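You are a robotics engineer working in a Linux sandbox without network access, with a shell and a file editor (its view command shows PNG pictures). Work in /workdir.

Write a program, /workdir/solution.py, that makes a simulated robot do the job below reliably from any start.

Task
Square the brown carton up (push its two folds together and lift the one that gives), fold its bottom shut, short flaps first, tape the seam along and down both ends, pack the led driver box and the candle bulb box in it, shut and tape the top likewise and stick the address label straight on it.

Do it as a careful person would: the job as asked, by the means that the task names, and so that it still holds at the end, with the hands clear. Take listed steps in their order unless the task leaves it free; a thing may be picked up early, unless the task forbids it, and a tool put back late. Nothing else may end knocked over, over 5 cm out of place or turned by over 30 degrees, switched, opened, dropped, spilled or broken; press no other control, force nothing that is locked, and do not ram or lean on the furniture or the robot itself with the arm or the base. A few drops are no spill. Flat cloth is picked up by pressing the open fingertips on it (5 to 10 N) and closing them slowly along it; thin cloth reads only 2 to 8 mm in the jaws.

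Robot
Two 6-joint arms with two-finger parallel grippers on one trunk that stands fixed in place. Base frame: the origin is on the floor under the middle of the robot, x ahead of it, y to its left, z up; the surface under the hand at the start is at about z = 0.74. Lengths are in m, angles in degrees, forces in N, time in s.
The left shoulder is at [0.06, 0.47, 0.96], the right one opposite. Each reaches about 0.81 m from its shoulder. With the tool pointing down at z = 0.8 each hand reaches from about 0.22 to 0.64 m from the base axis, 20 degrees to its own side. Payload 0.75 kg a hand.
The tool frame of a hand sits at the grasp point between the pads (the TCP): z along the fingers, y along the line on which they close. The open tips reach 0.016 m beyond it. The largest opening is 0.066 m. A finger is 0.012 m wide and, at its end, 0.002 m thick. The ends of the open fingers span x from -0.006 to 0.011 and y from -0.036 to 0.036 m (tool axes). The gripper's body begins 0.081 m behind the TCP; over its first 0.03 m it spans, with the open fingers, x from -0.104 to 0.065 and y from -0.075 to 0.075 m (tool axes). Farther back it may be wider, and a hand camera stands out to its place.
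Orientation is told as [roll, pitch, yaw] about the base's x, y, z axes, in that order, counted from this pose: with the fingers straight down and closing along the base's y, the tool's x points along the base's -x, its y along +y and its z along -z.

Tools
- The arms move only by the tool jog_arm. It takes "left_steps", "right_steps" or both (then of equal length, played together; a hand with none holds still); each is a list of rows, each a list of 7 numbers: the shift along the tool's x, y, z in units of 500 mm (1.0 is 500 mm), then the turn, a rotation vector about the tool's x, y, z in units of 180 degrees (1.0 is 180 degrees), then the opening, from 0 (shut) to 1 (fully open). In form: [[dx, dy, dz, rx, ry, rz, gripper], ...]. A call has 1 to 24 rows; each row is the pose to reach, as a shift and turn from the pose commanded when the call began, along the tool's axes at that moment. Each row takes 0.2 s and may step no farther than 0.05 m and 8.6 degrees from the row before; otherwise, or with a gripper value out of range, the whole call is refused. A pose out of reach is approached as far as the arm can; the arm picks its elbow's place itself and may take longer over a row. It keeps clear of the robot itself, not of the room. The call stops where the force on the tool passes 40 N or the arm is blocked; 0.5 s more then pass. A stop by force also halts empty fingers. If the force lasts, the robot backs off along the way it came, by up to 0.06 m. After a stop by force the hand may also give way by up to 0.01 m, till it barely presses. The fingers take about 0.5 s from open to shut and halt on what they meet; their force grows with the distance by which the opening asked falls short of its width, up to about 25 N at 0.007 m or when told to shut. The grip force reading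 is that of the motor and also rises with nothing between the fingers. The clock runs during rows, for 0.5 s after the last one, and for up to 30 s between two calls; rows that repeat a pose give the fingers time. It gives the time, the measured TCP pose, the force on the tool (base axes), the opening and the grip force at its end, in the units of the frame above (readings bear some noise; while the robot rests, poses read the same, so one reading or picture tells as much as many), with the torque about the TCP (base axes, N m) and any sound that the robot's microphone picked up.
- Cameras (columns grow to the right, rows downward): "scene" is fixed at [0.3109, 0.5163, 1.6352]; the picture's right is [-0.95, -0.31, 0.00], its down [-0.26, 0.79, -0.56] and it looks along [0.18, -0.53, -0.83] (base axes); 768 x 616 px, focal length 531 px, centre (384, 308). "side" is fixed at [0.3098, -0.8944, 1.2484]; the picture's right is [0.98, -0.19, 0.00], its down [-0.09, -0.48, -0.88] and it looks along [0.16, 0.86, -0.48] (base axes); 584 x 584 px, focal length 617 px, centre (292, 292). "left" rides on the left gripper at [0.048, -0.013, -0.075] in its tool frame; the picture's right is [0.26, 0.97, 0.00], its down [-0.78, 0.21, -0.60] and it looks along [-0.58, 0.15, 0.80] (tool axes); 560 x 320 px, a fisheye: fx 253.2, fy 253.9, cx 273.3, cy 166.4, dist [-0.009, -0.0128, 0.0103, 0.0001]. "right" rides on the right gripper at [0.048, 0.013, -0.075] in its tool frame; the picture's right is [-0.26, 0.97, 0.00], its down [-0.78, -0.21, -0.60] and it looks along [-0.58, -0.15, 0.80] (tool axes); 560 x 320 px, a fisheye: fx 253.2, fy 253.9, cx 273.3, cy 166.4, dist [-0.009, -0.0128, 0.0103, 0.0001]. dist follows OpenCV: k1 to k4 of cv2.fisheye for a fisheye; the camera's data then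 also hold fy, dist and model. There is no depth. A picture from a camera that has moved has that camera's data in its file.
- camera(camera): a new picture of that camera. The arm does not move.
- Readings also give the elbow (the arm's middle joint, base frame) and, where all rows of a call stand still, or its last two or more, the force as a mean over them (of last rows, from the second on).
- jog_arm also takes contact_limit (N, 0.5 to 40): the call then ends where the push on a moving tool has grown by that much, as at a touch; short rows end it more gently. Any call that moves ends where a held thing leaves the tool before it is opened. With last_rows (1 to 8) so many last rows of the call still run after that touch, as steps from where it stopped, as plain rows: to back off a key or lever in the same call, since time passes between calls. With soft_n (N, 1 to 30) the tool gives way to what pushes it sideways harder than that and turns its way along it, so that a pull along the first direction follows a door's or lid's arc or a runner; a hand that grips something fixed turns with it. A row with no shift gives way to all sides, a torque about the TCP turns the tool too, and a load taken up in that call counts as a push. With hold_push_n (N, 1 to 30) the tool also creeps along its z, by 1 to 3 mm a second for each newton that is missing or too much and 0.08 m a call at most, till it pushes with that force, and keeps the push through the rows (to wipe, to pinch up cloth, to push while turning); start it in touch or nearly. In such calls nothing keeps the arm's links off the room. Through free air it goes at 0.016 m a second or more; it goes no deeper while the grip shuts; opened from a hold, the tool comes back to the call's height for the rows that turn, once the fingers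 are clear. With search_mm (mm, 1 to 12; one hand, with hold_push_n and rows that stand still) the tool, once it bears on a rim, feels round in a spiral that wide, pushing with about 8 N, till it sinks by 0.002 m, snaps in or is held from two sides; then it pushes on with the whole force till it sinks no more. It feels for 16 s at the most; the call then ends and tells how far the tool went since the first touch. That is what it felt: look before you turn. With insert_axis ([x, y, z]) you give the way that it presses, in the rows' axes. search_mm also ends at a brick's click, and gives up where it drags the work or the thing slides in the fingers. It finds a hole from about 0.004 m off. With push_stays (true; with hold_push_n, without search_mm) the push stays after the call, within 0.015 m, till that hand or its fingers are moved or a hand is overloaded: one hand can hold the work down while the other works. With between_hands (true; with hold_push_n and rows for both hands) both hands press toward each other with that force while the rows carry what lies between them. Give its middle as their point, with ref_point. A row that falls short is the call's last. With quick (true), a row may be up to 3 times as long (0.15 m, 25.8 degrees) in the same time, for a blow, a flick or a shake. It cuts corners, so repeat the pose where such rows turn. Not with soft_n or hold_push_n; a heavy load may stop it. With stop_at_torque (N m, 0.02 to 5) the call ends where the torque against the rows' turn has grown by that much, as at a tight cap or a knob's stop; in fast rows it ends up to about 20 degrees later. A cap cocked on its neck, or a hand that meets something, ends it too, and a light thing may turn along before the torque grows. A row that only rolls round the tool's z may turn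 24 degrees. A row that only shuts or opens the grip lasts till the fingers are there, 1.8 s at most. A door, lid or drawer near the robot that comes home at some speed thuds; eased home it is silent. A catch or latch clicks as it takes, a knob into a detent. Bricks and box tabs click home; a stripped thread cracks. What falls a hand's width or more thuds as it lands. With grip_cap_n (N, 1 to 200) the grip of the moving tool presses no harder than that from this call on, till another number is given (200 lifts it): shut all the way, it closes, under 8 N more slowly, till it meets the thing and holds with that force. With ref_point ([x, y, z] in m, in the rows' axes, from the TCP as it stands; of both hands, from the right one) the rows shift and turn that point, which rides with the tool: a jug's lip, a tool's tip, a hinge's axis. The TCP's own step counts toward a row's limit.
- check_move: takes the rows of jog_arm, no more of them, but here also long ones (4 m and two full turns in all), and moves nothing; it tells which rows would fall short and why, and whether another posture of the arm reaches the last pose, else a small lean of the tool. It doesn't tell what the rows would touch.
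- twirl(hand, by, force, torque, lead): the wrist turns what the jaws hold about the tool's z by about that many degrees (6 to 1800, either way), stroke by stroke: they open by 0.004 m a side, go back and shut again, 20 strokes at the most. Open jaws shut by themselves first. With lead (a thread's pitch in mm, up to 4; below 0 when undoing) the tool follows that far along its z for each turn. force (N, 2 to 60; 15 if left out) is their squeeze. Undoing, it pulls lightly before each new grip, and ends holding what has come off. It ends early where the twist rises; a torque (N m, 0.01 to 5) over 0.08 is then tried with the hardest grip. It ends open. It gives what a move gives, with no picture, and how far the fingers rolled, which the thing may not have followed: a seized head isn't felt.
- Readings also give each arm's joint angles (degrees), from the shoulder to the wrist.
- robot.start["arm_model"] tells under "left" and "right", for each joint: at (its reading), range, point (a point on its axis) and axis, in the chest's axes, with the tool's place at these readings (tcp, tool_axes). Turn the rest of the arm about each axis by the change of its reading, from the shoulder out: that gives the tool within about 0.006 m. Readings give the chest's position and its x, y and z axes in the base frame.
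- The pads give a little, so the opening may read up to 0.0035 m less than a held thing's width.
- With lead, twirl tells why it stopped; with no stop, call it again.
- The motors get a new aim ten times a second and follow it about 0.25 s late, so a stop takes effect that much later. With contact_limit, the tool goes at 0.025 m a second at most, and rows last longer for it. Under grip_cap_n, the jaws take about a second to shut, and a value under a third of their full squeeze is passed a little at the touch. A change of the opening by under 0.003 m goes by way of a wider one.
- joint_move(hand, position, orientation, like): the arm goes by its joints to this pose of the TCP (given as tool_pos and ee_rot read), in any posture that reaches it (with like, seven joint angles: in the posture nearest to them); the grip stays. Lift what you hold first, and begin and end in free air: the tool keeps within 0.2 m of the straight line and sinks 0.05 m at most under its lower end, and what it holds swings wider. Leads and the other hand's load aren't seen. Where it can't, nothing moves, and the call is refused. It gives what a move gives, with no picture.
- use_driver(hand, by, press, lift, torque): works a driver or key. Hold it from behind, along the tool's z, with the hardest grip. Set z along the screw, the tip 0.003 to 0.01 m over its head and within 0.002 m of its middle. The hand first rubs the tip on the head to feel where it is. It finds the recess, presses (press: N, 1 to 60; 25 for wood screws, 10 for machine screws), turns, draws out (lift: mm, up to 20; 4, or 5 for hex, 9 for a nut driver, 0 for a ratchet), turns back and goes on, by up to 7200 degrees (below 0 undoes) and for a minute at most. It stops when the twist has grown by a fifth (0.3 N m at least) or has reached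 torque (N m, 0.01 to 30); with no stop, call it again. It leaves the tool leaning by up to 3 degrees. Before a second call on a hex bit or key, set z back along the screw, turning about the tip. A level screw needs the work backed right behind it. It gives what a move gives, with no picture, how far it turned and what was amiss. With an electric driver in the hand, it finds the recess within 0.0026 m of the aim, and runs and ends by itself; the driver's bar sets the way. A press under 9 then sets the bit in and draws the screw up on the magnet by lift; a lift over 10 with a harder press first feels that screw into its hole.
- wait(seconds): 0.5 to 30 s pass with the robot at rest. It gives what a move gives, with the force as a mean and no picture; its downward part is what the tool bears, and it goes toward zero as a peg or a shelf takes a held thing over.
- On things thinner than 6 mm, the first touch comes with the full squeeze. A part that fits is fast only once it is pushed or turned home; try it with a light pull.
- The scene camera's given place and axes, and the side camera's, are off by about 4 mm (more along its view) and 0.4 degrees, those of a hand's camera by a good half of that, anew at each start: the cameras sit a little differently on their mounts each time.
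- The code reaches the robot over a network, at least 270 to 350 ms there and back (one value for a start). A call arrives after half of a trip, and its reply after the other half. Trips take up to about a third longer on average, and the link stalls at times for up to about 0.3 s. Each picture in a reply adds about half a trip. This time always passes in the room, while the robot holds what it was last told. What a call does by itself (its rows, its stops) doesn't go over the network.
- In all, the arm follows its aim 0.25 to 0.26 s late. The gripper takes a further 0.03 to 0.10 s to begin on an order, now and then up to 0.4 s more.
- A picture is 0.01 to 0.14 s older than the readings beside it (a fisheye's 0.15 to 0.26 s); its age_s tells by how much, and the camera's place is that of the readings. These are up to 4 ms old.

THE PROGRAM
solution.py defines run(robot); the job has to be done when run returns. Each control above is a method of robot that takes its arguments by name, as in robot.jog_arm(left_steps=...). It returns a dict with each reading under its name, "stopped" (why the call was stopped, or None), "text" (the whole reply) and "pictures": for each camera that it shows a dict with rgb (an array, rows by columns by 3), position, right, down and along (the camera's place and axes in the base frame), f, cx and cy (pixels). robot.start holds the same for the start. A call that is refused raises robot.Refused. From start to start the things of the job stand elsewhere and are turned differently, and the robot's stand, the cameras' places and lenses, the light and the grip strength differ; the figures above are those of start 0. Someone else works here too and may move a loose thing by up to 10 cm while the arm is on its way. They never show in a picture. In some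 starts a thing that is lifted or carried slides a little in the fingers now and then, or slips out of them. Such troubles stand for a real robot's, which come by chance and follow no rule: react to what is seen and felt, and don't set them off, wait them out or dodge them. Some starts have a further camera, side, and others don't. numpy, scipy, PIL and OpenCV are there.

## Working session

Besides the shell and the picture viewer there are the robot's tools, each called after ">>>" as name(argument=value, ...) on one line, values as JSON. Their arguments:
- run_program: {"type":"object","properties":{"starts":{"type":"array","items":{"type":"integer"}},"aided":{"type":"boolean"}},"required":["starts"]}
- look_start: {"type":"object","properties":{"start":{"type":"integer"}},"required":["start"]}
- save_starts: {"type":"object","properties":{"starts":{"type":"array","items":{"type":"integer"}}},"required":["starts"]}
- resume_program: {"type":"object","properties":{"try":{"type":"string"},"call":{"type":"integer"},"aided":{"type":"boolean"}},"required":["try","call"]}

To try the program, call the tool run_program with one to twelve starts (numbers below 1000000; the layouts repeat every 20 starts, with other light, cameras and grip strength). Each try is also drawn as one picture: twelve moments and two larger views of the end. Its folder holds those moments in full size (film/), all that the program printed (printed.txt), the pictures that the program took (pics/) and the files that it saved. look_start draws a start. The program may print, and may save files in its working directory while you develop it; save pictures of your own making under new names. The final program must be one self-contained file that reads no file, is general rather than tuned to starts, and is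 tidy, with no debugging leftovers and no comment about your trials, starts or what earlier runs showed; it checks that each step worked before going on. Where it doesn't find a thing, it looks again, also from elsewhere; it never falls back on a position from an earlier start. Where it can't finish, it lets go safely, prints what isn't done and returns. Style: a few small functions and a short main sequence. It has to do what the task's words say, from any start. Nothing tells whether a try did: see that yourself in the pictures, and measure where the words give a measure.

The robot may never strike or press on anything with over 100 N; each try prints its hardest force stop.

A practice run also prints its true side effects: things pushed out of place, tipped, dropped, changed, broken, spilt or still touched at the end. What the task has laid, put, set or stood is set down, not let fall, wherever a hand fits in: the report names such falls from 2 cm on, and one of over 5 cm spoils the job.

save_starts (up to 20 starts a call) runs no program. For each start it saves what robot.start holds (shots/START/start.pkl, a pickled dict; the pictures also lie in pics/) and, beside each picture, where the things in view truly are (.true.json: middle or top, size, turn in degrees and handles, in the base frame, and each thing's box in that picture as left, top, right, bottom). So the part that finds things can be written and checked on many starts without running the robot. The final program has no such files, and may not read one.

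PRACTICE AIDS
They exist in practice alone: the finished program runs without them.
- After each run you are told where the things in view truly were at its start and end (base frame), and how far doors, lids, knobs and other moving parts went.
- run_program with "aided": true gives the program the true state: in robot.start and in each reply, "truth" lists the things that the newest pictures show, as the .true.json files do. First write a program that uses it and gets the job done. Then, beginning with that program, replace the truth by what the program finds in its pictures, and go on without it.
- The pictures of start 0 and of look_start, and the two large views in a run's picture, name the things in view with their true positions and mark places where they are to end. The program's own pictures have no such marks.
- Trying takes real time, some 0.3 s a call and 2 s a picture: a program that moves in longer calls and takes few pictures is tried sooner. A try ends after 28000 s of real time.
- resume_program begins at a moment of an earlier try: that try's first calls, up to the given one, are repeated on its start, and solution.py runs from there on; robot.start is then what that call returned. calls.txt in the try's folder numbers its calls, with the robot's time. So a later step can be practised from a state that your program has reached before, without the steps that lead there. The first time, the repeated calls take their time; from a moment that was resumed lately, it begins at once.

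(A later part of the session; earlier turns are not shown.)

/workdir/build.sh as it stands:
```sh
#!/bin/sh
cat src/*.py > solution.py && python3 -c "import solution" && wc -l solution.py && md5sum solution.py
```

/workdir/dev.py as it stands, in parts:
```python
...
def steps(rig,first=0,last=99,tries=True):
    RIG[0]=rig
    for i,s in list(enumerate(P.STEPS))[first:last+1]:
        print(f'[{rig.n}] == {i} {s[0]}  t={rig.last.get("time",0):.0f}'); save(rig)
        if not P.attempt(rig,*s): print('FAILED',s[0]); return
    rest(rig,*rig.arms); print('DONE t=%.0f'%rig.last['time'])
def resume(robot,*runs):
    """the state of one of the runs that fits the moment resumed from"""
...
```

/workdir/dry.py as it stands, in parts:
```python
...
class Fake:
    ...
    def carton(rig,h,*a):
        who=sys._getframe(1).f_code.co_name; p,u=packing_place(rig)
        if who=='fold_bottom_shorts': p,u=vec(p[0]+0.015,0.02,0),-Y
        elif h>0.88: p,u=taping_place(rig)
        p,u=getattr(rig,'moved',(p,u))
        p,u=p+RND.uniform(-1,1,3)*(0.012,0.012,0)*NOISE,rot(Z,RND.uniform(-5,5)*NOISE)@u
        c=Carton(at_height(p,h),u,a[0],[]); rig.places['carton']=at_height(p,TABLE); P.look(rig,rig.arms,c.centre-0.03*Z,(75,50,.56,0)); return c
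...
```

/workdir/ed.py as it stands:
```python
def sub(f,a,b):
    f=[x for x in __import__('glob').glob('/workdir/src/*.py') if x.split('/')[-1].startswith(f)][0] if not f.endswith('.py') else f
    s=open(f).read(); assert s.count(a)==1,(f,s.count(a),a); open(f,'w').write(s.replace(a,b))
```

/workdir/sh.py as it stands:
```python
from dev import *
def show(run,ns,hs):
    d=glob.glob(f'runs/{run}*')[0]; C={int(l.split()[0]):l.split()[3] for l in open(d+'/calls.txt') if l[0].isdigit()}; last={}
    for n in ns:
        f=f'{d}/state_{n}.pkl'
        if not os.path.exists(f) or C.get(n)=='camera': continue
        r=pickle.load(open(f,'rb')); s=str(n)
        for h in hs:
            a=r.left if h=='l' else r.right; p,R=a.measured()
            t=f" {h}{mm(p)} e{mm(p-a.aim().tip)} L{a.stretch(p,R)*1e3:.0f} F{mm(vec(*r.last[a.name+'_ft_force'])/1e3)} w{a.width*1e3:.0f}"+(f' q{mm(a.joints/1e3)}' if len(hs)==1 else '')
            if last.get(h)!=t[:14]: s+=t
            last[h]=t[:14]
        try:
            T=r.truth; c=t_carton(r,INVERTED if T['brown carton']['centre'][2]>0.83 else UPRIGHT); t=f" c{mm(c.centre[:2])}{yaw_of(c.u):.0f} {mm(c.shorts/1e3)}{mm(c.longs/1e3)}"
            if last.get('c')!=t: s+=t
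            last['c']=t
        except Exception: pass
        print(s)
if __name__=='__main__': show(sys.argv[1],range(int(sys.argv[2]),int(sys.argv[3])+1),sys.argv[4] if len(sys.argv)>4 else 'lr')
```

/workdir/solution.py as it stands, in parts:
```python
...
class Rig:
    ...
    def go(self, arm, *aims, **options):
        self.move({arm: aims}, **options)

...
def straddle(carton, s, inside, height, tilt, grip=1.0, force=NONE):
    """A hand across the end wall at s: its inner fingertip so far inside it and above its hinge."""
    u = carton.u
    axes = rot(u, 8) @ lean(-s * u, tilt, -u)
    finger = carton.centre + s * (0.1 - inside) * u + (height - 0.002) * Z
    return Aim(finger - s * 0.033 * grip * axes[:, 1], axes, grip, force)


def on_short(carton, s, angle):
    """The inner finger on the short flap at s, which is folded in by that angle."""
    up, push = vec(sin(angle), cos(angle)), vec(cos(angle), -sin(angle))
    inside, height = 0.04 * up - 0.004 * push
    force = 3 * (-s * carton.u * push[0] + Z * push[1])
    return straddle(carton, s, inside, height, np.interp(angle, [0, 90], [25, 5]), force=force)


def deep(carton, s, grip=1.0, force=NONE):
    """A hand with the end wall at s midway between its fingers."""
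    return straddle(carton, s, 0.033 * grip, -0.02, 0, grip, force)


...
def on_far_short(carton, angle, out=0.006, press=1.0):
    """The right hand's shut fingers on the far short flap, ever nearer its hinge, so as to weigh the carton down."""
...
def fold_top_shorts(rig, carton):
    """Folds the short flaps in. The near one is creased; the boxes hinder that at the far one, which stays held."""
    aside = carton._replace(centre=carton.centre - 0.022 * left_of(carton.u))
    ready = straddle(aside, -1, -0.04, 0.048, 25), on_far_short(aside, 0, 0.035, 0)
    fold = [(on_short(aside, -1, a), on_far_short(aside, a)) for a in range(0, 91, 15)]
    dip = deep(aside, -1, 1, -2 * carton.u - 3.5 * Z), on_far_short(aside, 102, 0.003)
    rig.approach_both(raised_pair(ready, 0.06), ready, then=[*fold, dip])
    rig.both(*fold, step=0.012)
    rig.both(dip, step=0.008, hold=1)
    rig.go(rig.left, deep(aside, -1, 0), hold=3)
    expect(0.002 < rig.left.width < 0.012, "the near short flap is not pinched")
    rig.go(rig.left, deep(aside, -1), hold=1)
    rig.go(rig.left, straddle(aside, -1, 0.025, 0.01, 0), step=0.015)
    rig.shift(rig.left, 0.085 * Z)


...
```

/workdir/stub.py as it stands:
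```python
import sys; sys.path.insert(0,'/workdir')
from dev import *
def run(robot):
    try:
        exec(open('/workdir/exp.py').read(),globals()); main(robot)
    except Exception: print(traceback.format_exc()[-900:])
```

View /workdir/runs/097_start111/film.png

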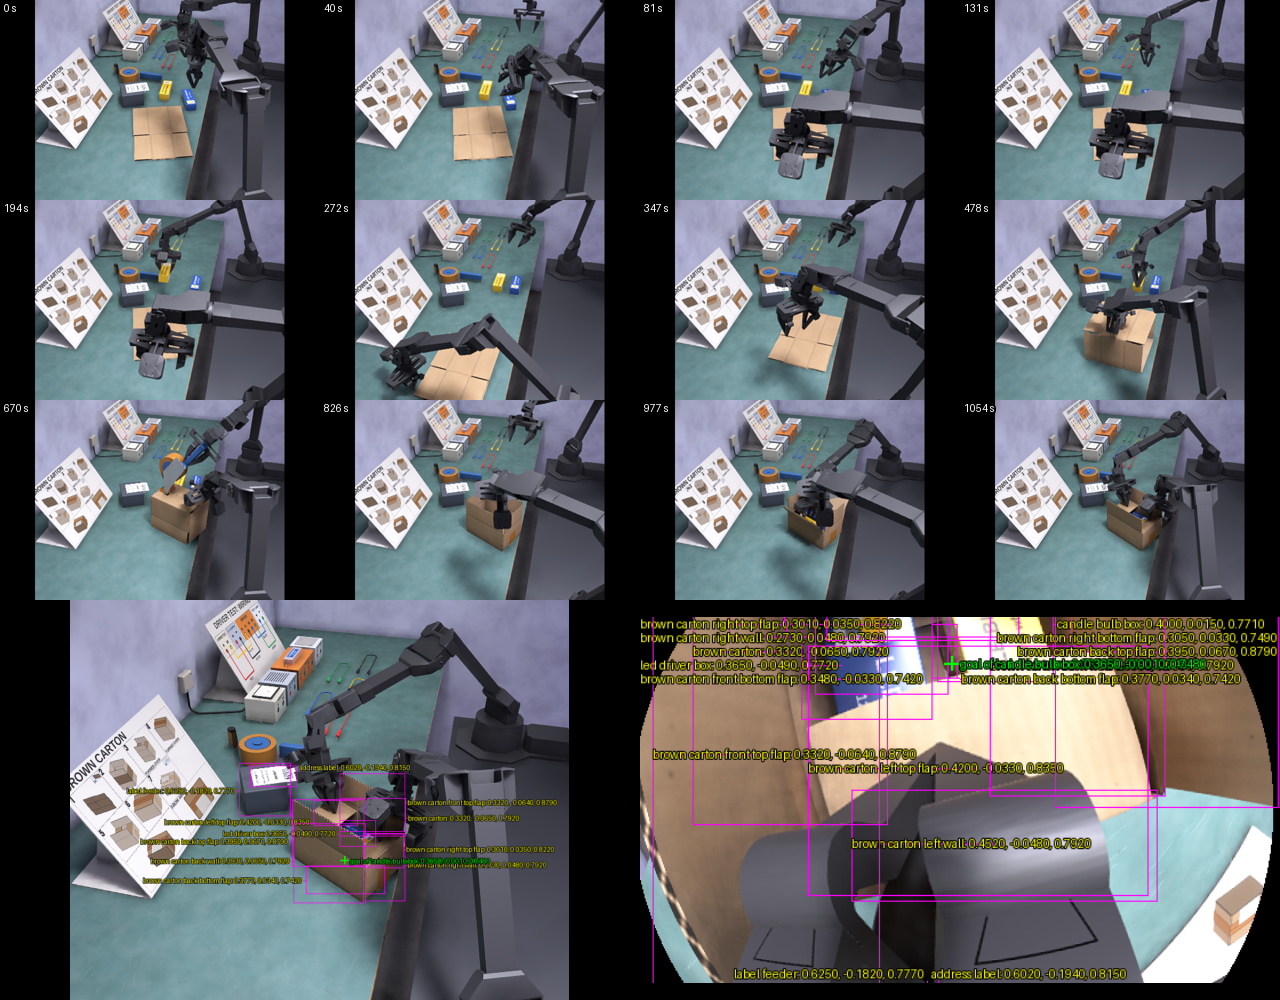

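```bash
cd /workdir && python3 -c "
import cv2,numpy as np
d='runs/097_start111/pics/'
a=cv2.imread(d+'442_scene.png')[180:460,300:620]; b=cv2.imread(d+'443_side.png')[120:400,130:450]
a=cv2.resize(a,None,fx=2,fy=2,interpolation=cv2.INTER_CUBIC); b=cv2.resize(b,None,fx=2,fy=2,interpolation=cv2.INTER_CUBIC)
l=cv2.imread(d+'444_left.png'); l=cv2.resize(l,(640,366)); r=cv2.resize(cv2.imread(d+'445_right.png'),(640,366))
cv2.imwrite('v/a.png',np.vstack([np.hstack([a,b]),np.hstack([l,r])]))"
```

```text
(no output)
```

View /workdir/v/a.png

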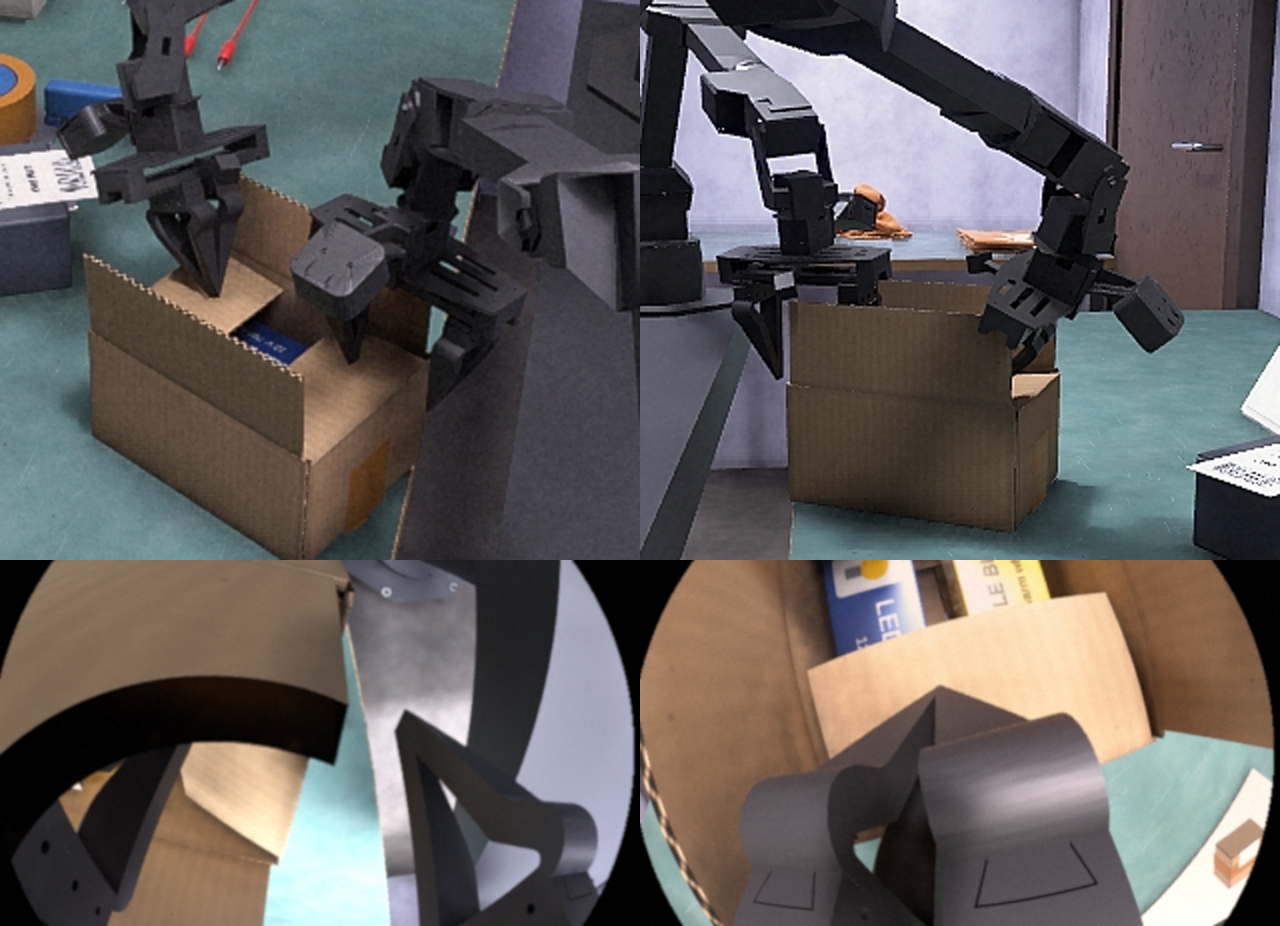

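```bash
cd /workdir && for r in 102 104 109 110 111 209 218 226 230 235 263 288; do n=$(grep "== 6 " runs/096_start$r/log.txt | tr -d '[]' | cut -d' ' -f1); echo == $r $n; python3 sh.py 096_start$r $n $((n+14)) l | grep -E " 8[23][0-9]\] e" | head -2;  done; grep -n "aside" -r src_0*/e_pack.py | head -5; ls -d src_* old* 2>/dev/null
```

```text
== 102 179
== 104 211
== 109 212
== 110 204
== 111 185
== 209 212
== 218 191
== 226 225
== 230 203
== 235 189
== 263 185
== 288 179
src_087/e_pack.py:82:    """Moves a box aside if it lies where the hands will work on the carton."""
src_087/e_pack.py:149:    aside = carton._replace(centre=carton.centre - 0.022 * left_of(carton.u))
src_087/e_pack.py:150:    ready = straddle(aside, -1, -0.04, 0.048, 25), on_far_short(aside, 0, 0.035, 0)
src_087/e_pack.py:152:    rig.both(*[(on_short(aside, -1, a), on_far_short(aside, a)) for a in range(0, 91, 15)], step=0.012)
src_087/e_pack.py:153:    rig.both((deep(aside, -1, 1, -2 * carton.u - 3.5 * Z), on_far_short(aside, 102, 0.003)), step=0.008, hold=1)
old_b_stub.py
old_d_tape.py
src_087
src_088
src_089
src_090
src_091
```

```bash
cd /workdir && python3 sh.py 096_start111 185 198 l;  python3 sh.py 096_start109 212 225 l
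```

```text
186 l[308 213 1163] e[1 -1 -3] L418 F[5 -2 4] w66 q[25 -23 104 40 69 125] c[361 19]-91 [0 0][0 0]
189 l[362 192 1011] e[0 1 -2] L414 F[0 0 4] w66 q[32 -4 105 23 61 22]
190 l[361 191 940] e[-2 0 -3] L377 F[1 0 3] w66 q[33 0 114 26 48 15]
191 l[361 114 911] e[1 0 0] L463 F[-4 6 2] w66 q[50 18 91 0 62 49] c[363 20]-90 [86 85][0 0]
192 l[363 118 899] e[3 -3 9] L467 F[-2 0 13] w66 q[51 21 90 -3 64 52] c[361 20]-90 [106 102][0 0]
193 l[369 123 897] e[10 2 7] L467 F[1 4 7] w4 q[50 21 90 -4 64 52] c[366 21]-90 [172 172][0 -4]
194 l[256 12 897] e[-1 0 7] L538 F[-4 11 11] w4 q[68 36 66 -2 85 135] c[350 -26]-20 [172 172][0 -4]
195 l[255 13 888] e[-2 0 -1] L538 F[-1 -3 4] w66 q[68 36 66 -2 84 136] c[347 -34]-21 [125 124][0 -2]
196 l[249 15 921] e[-1 -1 1] L543 F[2 -2 -4] w66 q[68 34 64 -2 89 136] c[346 -32]-22 [116 117][0 -2]
197 l[251 15 1006] e[1 0 2] L570 F[1 -2 -2] w66 q[68 32 51 -2 102 134]
213 l[307 210 1164] e[0 0 -2] L420 F[5 0 3] w66 q[26 -24 104 41 68 125] c[360 18]-92 [0 0][0 1]
216 l[371 188 1015] e[3 0 1] L425 F[-4 3 -3] w66 q[32 -2 102 24 61 20]
217 l[369 187 943] e[1 -1 0] L386 F[2 0 4] w66 q[32 2 112 28 48 14]
218 l[364 113 913] e[1 2 2] L467 F[-5 6 3] w66 q[49 19 91 2 62 47] c[362 17]-92 [84 84][0 1]
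219 l[365 115 897] e[1 -3 8] L470 F[-2 1 12] w66 q[50 21 90 -2 63 50] c[360 17]-92 [108 101][0 0]
220 l[371 121 896] e[8 3 7] L470 F[-3 7 5] w4 q[50 21 90 -3 63 50] c[364 19]-92 [172 172][0 -4]
221 l[253 11 895] e[-4 -1 6] L538 F[0 -1 14] w4 q[68 35 66 -1 84 135] c[348 -27]-19 [172 172][0 -4]
222 l[254 12 889] e[-3 0 -1] L538 F[0 0 3] w66 q[68 36 66 -1 83 136] c[344 -36]-21 [122 124][0 -1]
223 l[250 15 921] e[0 -1 2] L543 F[0 -2 -4] w66 q[68 34 64 -1 88 136] c[343 -36]-21 [116 116][0 -1]
224 l[248 16 1007] e[-2 0 3] L569 F[2 -1 -3] w66 q[68 31 51 -1 101 134]
```

```bash
cd /workdir && grep -H "== 13 " runs/096_start*/log.txt | cut -c1-80; python3 - <<'E'
from ed import *
sub('e','''    ready = straddle(aside, -1, -0.04, 0.048, 25), on_far_short(aside, 0, 0.035, 0)
    fold = [(on_short(aside, -1, a), on_far_short(aside, a)) for a in range(0, 91, 15)]
    dip = deep(aside, -1, 1, -2 * carton.u - 3.5 * Z), on_far_short(aside, 102, 0.003)''','''    ready = straddle(carton, -1, -0.04, 0.048, 25), on_far_short(aside, 0, 0.035, 0)
    fold = [(on_short(carton, -1, a), on_far_short(aside, a)) for a in range(0, 91, 15)]
    dip = deep(carton, -1, 1, -2 * carton.u - 3.5 * Z), on_far_short(aside, 102, 0.003)''')
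sub('e','''    rig.go(rig.left, deep(aside, -1, 0), hold=3)''','''    rig.go(rig.left, deep(carton, -1, 0), hold=3)''')
sub('e','''    rig.go(rig.left, deep(aside, -1), hold=1)
    rig.go(rig.left, straddle(aside, -1, 0.025, 0.01, 0), step=0.015)''','''    rig.go(rig.left, deep(carton, -1), hold=1)
    rig.go(rig.left, straddle(carton, -1, 0.025, 0.01, 0), step=0.015)''')
E
cat > exp.py <<'E'
def main(robot):
    rig=resume(robot,'096_start')
    steps(rig,13,13)
E
cp stub.py solution.py
```

```text
runs/096_start102/log.txt:[364] == 13 fold the top flaps  t=973
runs/096_start104/log.txt:[394] == 13 fold the top flaps  t=1035
runs/096_start109/log.txt:[396] == 13 fold the top flaps  t=1084
runs/096_start110/log.txt:[429] == 13 fold the top flaps  t=1167
runs/096_start111/log.txt:[370] == 13 fold the top flaps  t=1005
runs/096_start209/log.txt:[434] == 13 fold the top flaps  t=1117
runs/096_start218/log.txt:[378] == 13 fold the top flaps  t=990
runs/096_start226/log.txt:[408] == 13 fold the top flaps  t=1073
runs/096_start230/log.txt:[390] == 13 fold the top flaps  t=1026
runs/096_start235/log.txt:[372] == 13 fold the top flaps  t=989
runs/096_start263/log.txt:[369] == 13 fold the top flaps  t=989
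runs/096_start288/log.txt:[371] == 13 fold the top flaps  t=989
```

>>> resume_program(try="096_start111", call=370, aided=true)

```text
start 111: the program ran to its end; ended at 1099 s after 35 calls; force stops 0; side effects: none; picture: runs/098_start111/film.png
truly, at the start (base frame, m): brown carton middle [0.398, 0.082, 0.742], turned -70.0 degrees; led driver box middle [0.337, -0.233, 0.76], turned -67.0 degrees; brown carton inside top [0.357, 0.066, 0.813], turned -70.0 degrees; candle bulb box middle [0.471, -0.287, 0.76], turned 94.0 degrees; address label middle [0.602, -0.194, 0.815], turned -62.0 degrees; brown carton right bottom flap middle [0.38, -0.106, 0.744], turned to -0.0 degrees (shut 90.0, open 0.0); brown carton back bottom flap middle [0.366, -0.079, 0.751], turned to 0.0 degrees (shut 90.0, open 0.0); brown carton left bottom flap middle [0.311, 0.081, 0.748], turned to 0.0 degrees (shut 90.0, open 0.0); brown carton front bottom flap middle [0.317, 0.052, 0.742], turned to 0.0 degrees (shut 90.0, open 0.0); brown carton right wall middle [0.458, -0.078, 0.744], turned to 2.0 degrees (shut 90.0, open 0.0); brown carton back wall middle [0.447, -0.049, 0.751], turned to 178.0 degrees (shut 90.0, open 0.0); brown carton left wall middle [0.388, 0.11, 0.748], turned to 2.0 degrees (shut 90.0, open 0.0); label feeder middle [0.625, -0.182, 0.777], turned -62.0 degrees; brown carton right top flap middle [0.535, -0.049, 0.744], turned to -0.0 degrees (shut 90.0, open 0.0); brown carton left top flap middle [0.465, 0.139, 0.748], turned to 0.0 degrees (shut 90.0, open 0.0); brown carton back top flap middle [0.528, -0.019, 0.751], turned to 0.0 degrees (shut 90.0, open 0.0)
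truly, at the end (base frame, m): brown carton middle [0.333, -0.07, 0.792], turned 152.0 degrees; led driver box middle [0.366, -0.054, 0.767], turned -30.0 degrees; brown carton inside top [0.367, -0.006, 0.748], turned 152.0 degrees; candle bulb box middle [0.4, 0.01, 0.767], turned 152.0 degrees; address label middle [0.602, -0.194, 0.815], turned -62.0 degrees; red banana plug middle [0.519, -0.56, 0.746], turned 0.0 degrees; red banana plug middle [0.561, -0.56, 0.746], turned 0.0 degrees
truly, parts that move: brown carton right bottom flap turns from 90 (shut) to 0 (open) degrees: -0 at the start, -0 to 172 on the way, 90 at the end; brown carton back bottom flap turns from 90 (shut) to 0 (open) degrees: 0 at the start, 0 to 91 on the way, 90.2 at the end; brown carton left bottom flap turns from 90 (shut) to 0 (open) degrees: 0 at the start, 0 to 172 on the way, 90 at the end; brown carton front bottom flap turns from 90 (shut) to 0 (open) degrees: 0 at the start, -4.2 to 91 on the way, 90.3 at the end; brown carton right wall turns from 90 (shut) to 0 (open) degrees: 2 at the start, 2 to 135 on the way, 87.2 at the end; brown carton back wall turns from 90 (shut) to 0 (open) degrees: 178 at the start, 45 to 178 on the way, 92.8 at the end; brown carton left wall turns from 90 (shut) to 0 (open) degrees: 2 at the start, 2 to 135 on the way, 87.2 at the end; brown carton right top flap turns from 90 (shut) to 0 (open) degrees: -0 at the start, -0 to 172 on the way, 94.5 at the end
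```

>>> resume_program(try="096_start109", call=396, aided=true)

```text
start 109: the program ran to its end; ended at 1177 s after 35 calls; force stops 0; side effects: none; picture: runs/099_start109/film.png
truly, at the start (base frame, m): brown carton middle [0.467, 0.124, 0.742], turned 144.0 degrees; led driver box middle [0.503, -0.119, 0.76], turned 82.0 degrees; brown carton inside top [0.493, 0.16, 0.813], turned 144.0 degrees; candle bulb box middle [0.388, -0.267, 0.76], turned 111.0 degrees; address label middle [0.607, -0.171, 0.815], turned -110.0 degrees; brown carton back top flap middle [0.303, 0.136, 0.751], turned to 0.0 degrees (shut 90.0, open 0.0); brown carton back wall middle [0.353, 0.206, 0.751], turned to 178.0 degrees (shut 90.0, open 0.0); brown carton right top flap middle [0.281, 0.157, 0.744], turned to -0.0 degrees (shut 90.0, open 0.0); brown carton right wall middle [0.329, 0.224, 0.744], turned to 2.0 degrees (shut 90.0, open 0.0); brown carton front top flap middle [0.416, 0.054, 0.742], turned to 0.0 degrees (shut 90.0, open 0.0); brown carton left top flap middle [0.443, 0.04, 0.748], turned to 0.0 degrees (shut 90.0, open 0.0); brown carton back bottom flap middle [0.404, 0.276, 0.751], turned to 0.0 degrees (shut 90.0, open 0.0); brown carton left wall middle [0.491, 0.106, 0.748], turned to 2.0 degrees (shut 90.0, open 0.0); brown carton right bottom flap middle [0.377, 0.291, 0.744], turned to -0.0 degrees (shut 90.0, open 0.0); brown carton front bottom flap middle [0.517, 0.194, 0.742], turned to 0.0 degrees (shut 90.0, open 0.0); brown carton left bottom flap middle [0.539, 0.173, 0.748], turned to 0.0 degrees (shut 90.0, open 0.0)
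truly, at the end (base frame, m): brown carton middle [0.331, -0.071, 0.792], turned 151.0 degrees; led driver box middle [0.366, -0.059, 0.767], turned 151.0 degrees; brown carton inside top [0.365, -0.008, 0.748], turned 151.0 degrees; candle bulb box middle [0.398, 0.007, 0.767], turned 152.0 degrees; address label middle [0.607, -0.171, 0.815], turned -110.0 degrees; red banana plug middle [0.519, -0.561, 0.746], turned 0.0 degrees; red banana plug middle [0.561, -0.561, 0.746], turned 0.0 degrees
truly, parts that move: brown carton back top flap turns from 90 (shut) to 0 (open) degrees: 0 at the start, -68.5 to 90.5 on the way, 53.1 at the end; brown carton back wall turns from 90 (shut) to 0 (open) degrees: 178 at the start, 45 to 178 on the way, 92.8 at the end; brown carton right top flap turns from 90 (shut) to 0 (open) degrees: -0 at the start, -0 to 172 on the way, 94.9 at the end; brown carton right wall turns from 90 (shut) to 0 (open) degrees: 2 at the start, 2 to 135 on the way, 87.2 at the end; brown carton front top flap turns from 90 (shut) to 0 (open) degrees: 0 at the start, -67.3 to 90.4 on the way, 48.3 at the end; brown carton left top flap turns from 90 (shut) to 0 (open) degrees: 0 at the start, 0 to 97.7 on the way, 88.6 at the end; brown carton back bottom flap turns from 90 (shut) to 0 (open) degrees: 0 at the start, 0 to 91 on the way, 90.2 at the end; brown carton left wall turns from 90 (shut) to 0 (open) degrees: 2 at the start, 2 to 135 on the way, 87.2 at the end
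```

>>> resume_program(try="096_start235", call=372, aided=true)

```text
start 235: the program ran to its end; ended at 1078 s after 35 calls; force stops 0; side effects: none; picture: runs/100_start235/film.png
truly, at the start (base frame, m): brown carton middle [0.422, 0.268, 0.742], turned -73.0 degrees; led driver box middle [0.325, -0.247, 0.76], turned -173.0 degrees; brown carton inside top [0.379, 0.255, 0.813], turned -73.0 degrees; candle bulb box middle [0.383, -0.1, 0.76], turned 92.0 degrees; address label middle [0.532, -0.101, 0.815], turned -124.0 degrees; brown carton left wall middle [0.413, 0.297, 0.748], turned to 2.0 degrees (shut 90.0, open 0.0); brown carton left bottom flap middle [0.334, 0.273, 0.748], turned to 0.0 degrees (shut 90.0, open 0.0); brown carton front bottom flap middle [0.339, 0.243, 0.742], turned to 0.0 degrees (shut 90.0, open 0.0); brown carton left top flap middle [0.491, 0.321, 0.748], turned to 0.0 degrees (shut 90.0, open 0.0); brown carton front top flap middle [0.504, 0.294, 0.742], turned to 0.0 degrees (shut 90.0, open 0.0); brown carton back wall middle [0.463, 0.135, 0.751], turned to 178.0 degrees (shut 90.0, open 0.0); brown carton back bottom flap middle [0.38, 0.109, 0.751], turned to 0.0 degrees (shut 90.0, open 0.0); brown carton back top flap middle [0.545, 0.16, 0.751], turned to 0.0 degrees (shut 90.0, open 0.0); label feeder middle [0.554, -0.115, 0.777], turned -124.0 degrees; carton leaflet middle [0.758, 0.161, 0.873], turned -92.0 degrees
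truly, at the end (base frame, m): brown carton middle [0.334, -0.056, 0.792], turned 150.0 degrees; led driver box middle [0.376, -0.039, 0.767], turned 152.0 degrees; brown carton inside top [0.371, 0.006, 0.748], turned 150.0 degrees; candle bulb box middle [0.408, 0.023, 0.767], turned 151.0 degrees; address label middle [0.532, -0.101, 0.815], turned -124.0 degrees; red banana plug middle [0.519, -0.461, 0.746], turned 0.0 degrees; red banana plug middle [0.561, -0.461, 0.746], turned 0.0 degrees; red patch lead middle [0.54, -0.573, 0.742]
truly, parts that move: brown carton left wall turns from 90 (shut) to 0 (open) degrees: 2 at the start, 2 to 135 on the way, 87.2 at the end; brown carton left bottom flap turns from 90 (shut) to 0 (open) degrees: 0 at the start, 0 to 172 on the way, 89.9 at the end; brown carton front bottom flap turns from 90 (shut) to 0 (open) degrees: 0 at the start, -5.9 to 90.9 on the way, 90.3 at the end; brown carton left top flap turns from 90 (shut) to 0 (open) degrees: 0 at the start, 0 to 97.5 on the way, 88.6 at the end; brown carton front top flap turns from 90 (shut) to 0 (open) degrees: 0 at the start, -69.5 to 90.4 on the way, 48.4 at the end; brown carton back wall turns from 90 (shut) to 0 (open) degrees: 178 at the start, 45 to 178 on the way, 92.8 at the end; brown carton back bottom flap turns from 90 (shut) to 0 (open) degrees: 0 at the start, 0 to 90.9 on the way, 90.1 at the end; brown carton back top flap turns from 90 (shut) to 0 (open) degrees: 0 at the start, -67 to 90.5 on the way, 53.1 at the end
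```

```bash
cd /workdir && ./build.sh; for r in 098_start111 099_start109 100_start235; do echo == $r; cat runs/$r/log.txt | cut -c1-150; head -3 runs/$r/calls.txt; done
```

```text
1683 solution.py
3300fcb1e029156ae4255db69d5b2f29  solution.py
== 098_start111
from (0.1414213562373054, '/workdir/runs/096_start111/state_370.pkl')
[370] == 13 fold the top flaps  t=1006
[373] see carton fit 0.93 true [362, -1, -27, -3, 0, 0, -34, -34] err [0, 3, -1] ang [2, 3, 0, -32, -32]
[382] see carton fit 0.91 true [363, 2, -28, -3, 0, 0, -2, -3] err [-1, 3, -1] ang [3, 4, 0, -2, 2]
[404] see carton fit 0.92 true [364, -5, -28, -3, 94, 89, 53, 48] err [-1, 2, -1] ang [4, 95, 95, 52, 55]
DONE t=1098
1 4.2 s jog_arm
2 5.3 s joint_move
3 6.5 s joint_move
== 099_start109
from (0.14142135623731653, '/workdir/runs/096_start109/state_396.pkl')
[396] == 13 fold the top flaps  t=1085
[399] see carton fit 0.94 true [360, -3, -28, -3, 0, 0, -32, -32] err [0, 0, -1] ang [3, 2, 2, -30, -30]
[408] see carton fit 0.93 true [361, -2, -28, -3, 0, 0, 0, -4] err [0, 0, 0] ang [2, 3, 1, -3, 5]
[430] see carton fit 0.94 true [363, -6, -28, -3, 95, 89, 53, 48] err [-1, -1, 0] ang [3, 95, 95, 49, 53]
DONE t=1177
1 3.8 s jog_arm
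2 4.9 s joint_move
3 6.1 s joint_move
== 100_start235
from (0.141421356237309, '/workdir/runs/096_start235/state_372.pkl')
[372] == 13 fold the top flaps  t=989
[375] see carton fit 0.92 true [367, 8, -29, -3, 1, 0, -32, -33] err [1, 1, -2] ang [3, 3, 0, -31, -29]
[384] see carton fit 0.94 true [369, 14, -30, -3, 1, 0, 0, -5] err [1, 2, -2] ang [3, 3, 0, -6, 3]
[406] see carton fit 0.94 true [368, 7, -30, -3, 96, 89, 53, 48] err [1, 2, -2] ang [3, 95, 95, 49, 55]
DONE t=1077
1 4.3 s jog_arm
2 5.4 s joint_move
3 6.4 s joint_move
```

```bash
cd /workdir && python3 sh.py 098_start111 384 392 l; python3 sh.py 099_start109 410 418 l;  python3 sh.py 100_start235 386 394 l
```

```text
384 l[212 88 876] e[-2 1 1] L382 F[1 -2 3] w66 q[79 12 113 -29 50 158] c[363 2]-28 [0 0][-2 -3]
385 l[281 47 844] e[1 -2 1] L487 F[-3 6 4] w66 q[65 31 84 -7 66 130] c[363 2]-28 [82 88][-2 -3]
386 l[281 46 839] e[7 -6 18] L496 F[-2 7 20] w66 q[64 33 81 -4 69 128] c[363 2]-28 [90 96][-2 0]
387 l[278 50 827] e[4 -2 5] L496 F[0 1 8] w4 q[64 35 81 -3 70 129] c[365 0]-28 [172 96][-2 0]
388 l[280 50 826] e[6 -3 4] L496 F[1 0 5] w66 q[64 35 81 -3 69 128] c[366 0]-28 [114 96][-2 0]
389 l[267 55 851] e[0 -1 0] L493 F[5 -9 -3] w66 q[65 31 82 -3 72 127] c[368 -2]-28 [95 98][-2 -1]
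390 l[266 55 938] e[-1 -1 1] L517 F[1 -1 -4] w66 q[65 26 74 -2 85 126] c[369 -2]-28 [94 98][-2 -2]
391 l[390 127 970] e[2 1 -2] L468 F[0 0 3] w46 q[21 27 90 68 84 60] c[370 -2]-28 [94 98][-2 -2]
392 l[388 127 891] e[0 1 0] L456 F[1 0 3] w46 q[21 35 94 70 80 49] c[370 -3]-28 [94 98][-2 -2]
410 l[211 80 875] e[-1 -1 -1] L391 F[0 1 3] w66 q[80 13 111 -27 50 158] c[361 -2]-28 [0 0][0 -4]
411 l[278 42 843] e[-1 -1 0] L492 F[-4 8 5] w66 q[66 32 83 -5 66 130] c[361 -3]-29 [83 87][0 -4]
412 l[278 41 839] e[5 -5 18] L499 F[-2 6 20] w66 q[64 34 80 -2 68 129] c[361 -3]-29 [90 96][0 -2]
413 l[274 45 827] e[1 -1 6] L500 F[-7 13 6] w4 q[64 35 80 -2 70 129] c[363 -5]-28 [172 96][0 -2]
414 l[276 43 827] e[3 -2 5] L500 F[0 2 5] w66 q[64 35 80 -2 69 128] c[363 -5]-28 [112 96][0 -2]
415 l[264 49 853] e[-2 -1 2] L497 F[4 -9 -3] w66 q[65 32 81 -2 72 128] c[365 -6]-28 [95 97][0 -2]
416 l[263 48 936] e[-3 -2 0] L522 F[0 0 -4] w66 q[66 27 72 -1 85 127] c[366 -6]-28 [95 97][0 -3]
417 l[386 122 970] e[0 1 -1] L465 F[0 1 3] w46 q[21 26 91 70 82 60] c[366 -6]-28 [95 98][0 -3]
418 l[386 122 891] e[0 1 0] L455 F[2 0 3] w46 q[21 35 94 72 78 50] c[367 -6]-28 [95 98][0 -3]
386 l[224 107 877] e[-2 -1 1] L363 F[0 -2 3] w66 q[79 9 117 -35 47 158] c[369 14]-30 [1 0][0 -5]
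387 l[291 63 846] e[0 -2 3] L475 F[-2 7 4] w66 q[65 29 88 -13 64 130] c[369 14]-30 [79 97][0 -5]
388 l[288 66 826] e[3 -3 4] L484 F[2 -2 5] w66 q[64 33 85 -10 66 128] c[369 14]-30 [113 96][0 -2]
389 l[288 68 825] e[3 -1 3] L484 F[1 -1 5] w5 q[64 33 85 -10 67 129] c[370 13]-30 [172 96][0 -2]
390 c[372 12]-30 [119 96][0 -2]
391 l[277 73 853] e[-1 -1 2] L480 F[4 -9 -3] w66 q[65 29 86 -10 70 128] c[374 11]-30 [96 97][0 -3]
392 l[276 71 939] e[-2 -2 2] L506 F[0 0 -4] w66 q[65 24 78 -9 83 126] c[374 10]-30 [96 97][0 -3]
393 l[402 139 973] e[0 2 1] L486 F[2 -1 3] w46 q[21 30 84 60 89 66] c[374 10]-30 [96 98][0 -3]
394 l[402 137 893] e[-1 1 2] L474 F[2 0 2] w46 q[21 38 88 61 84 55]
```

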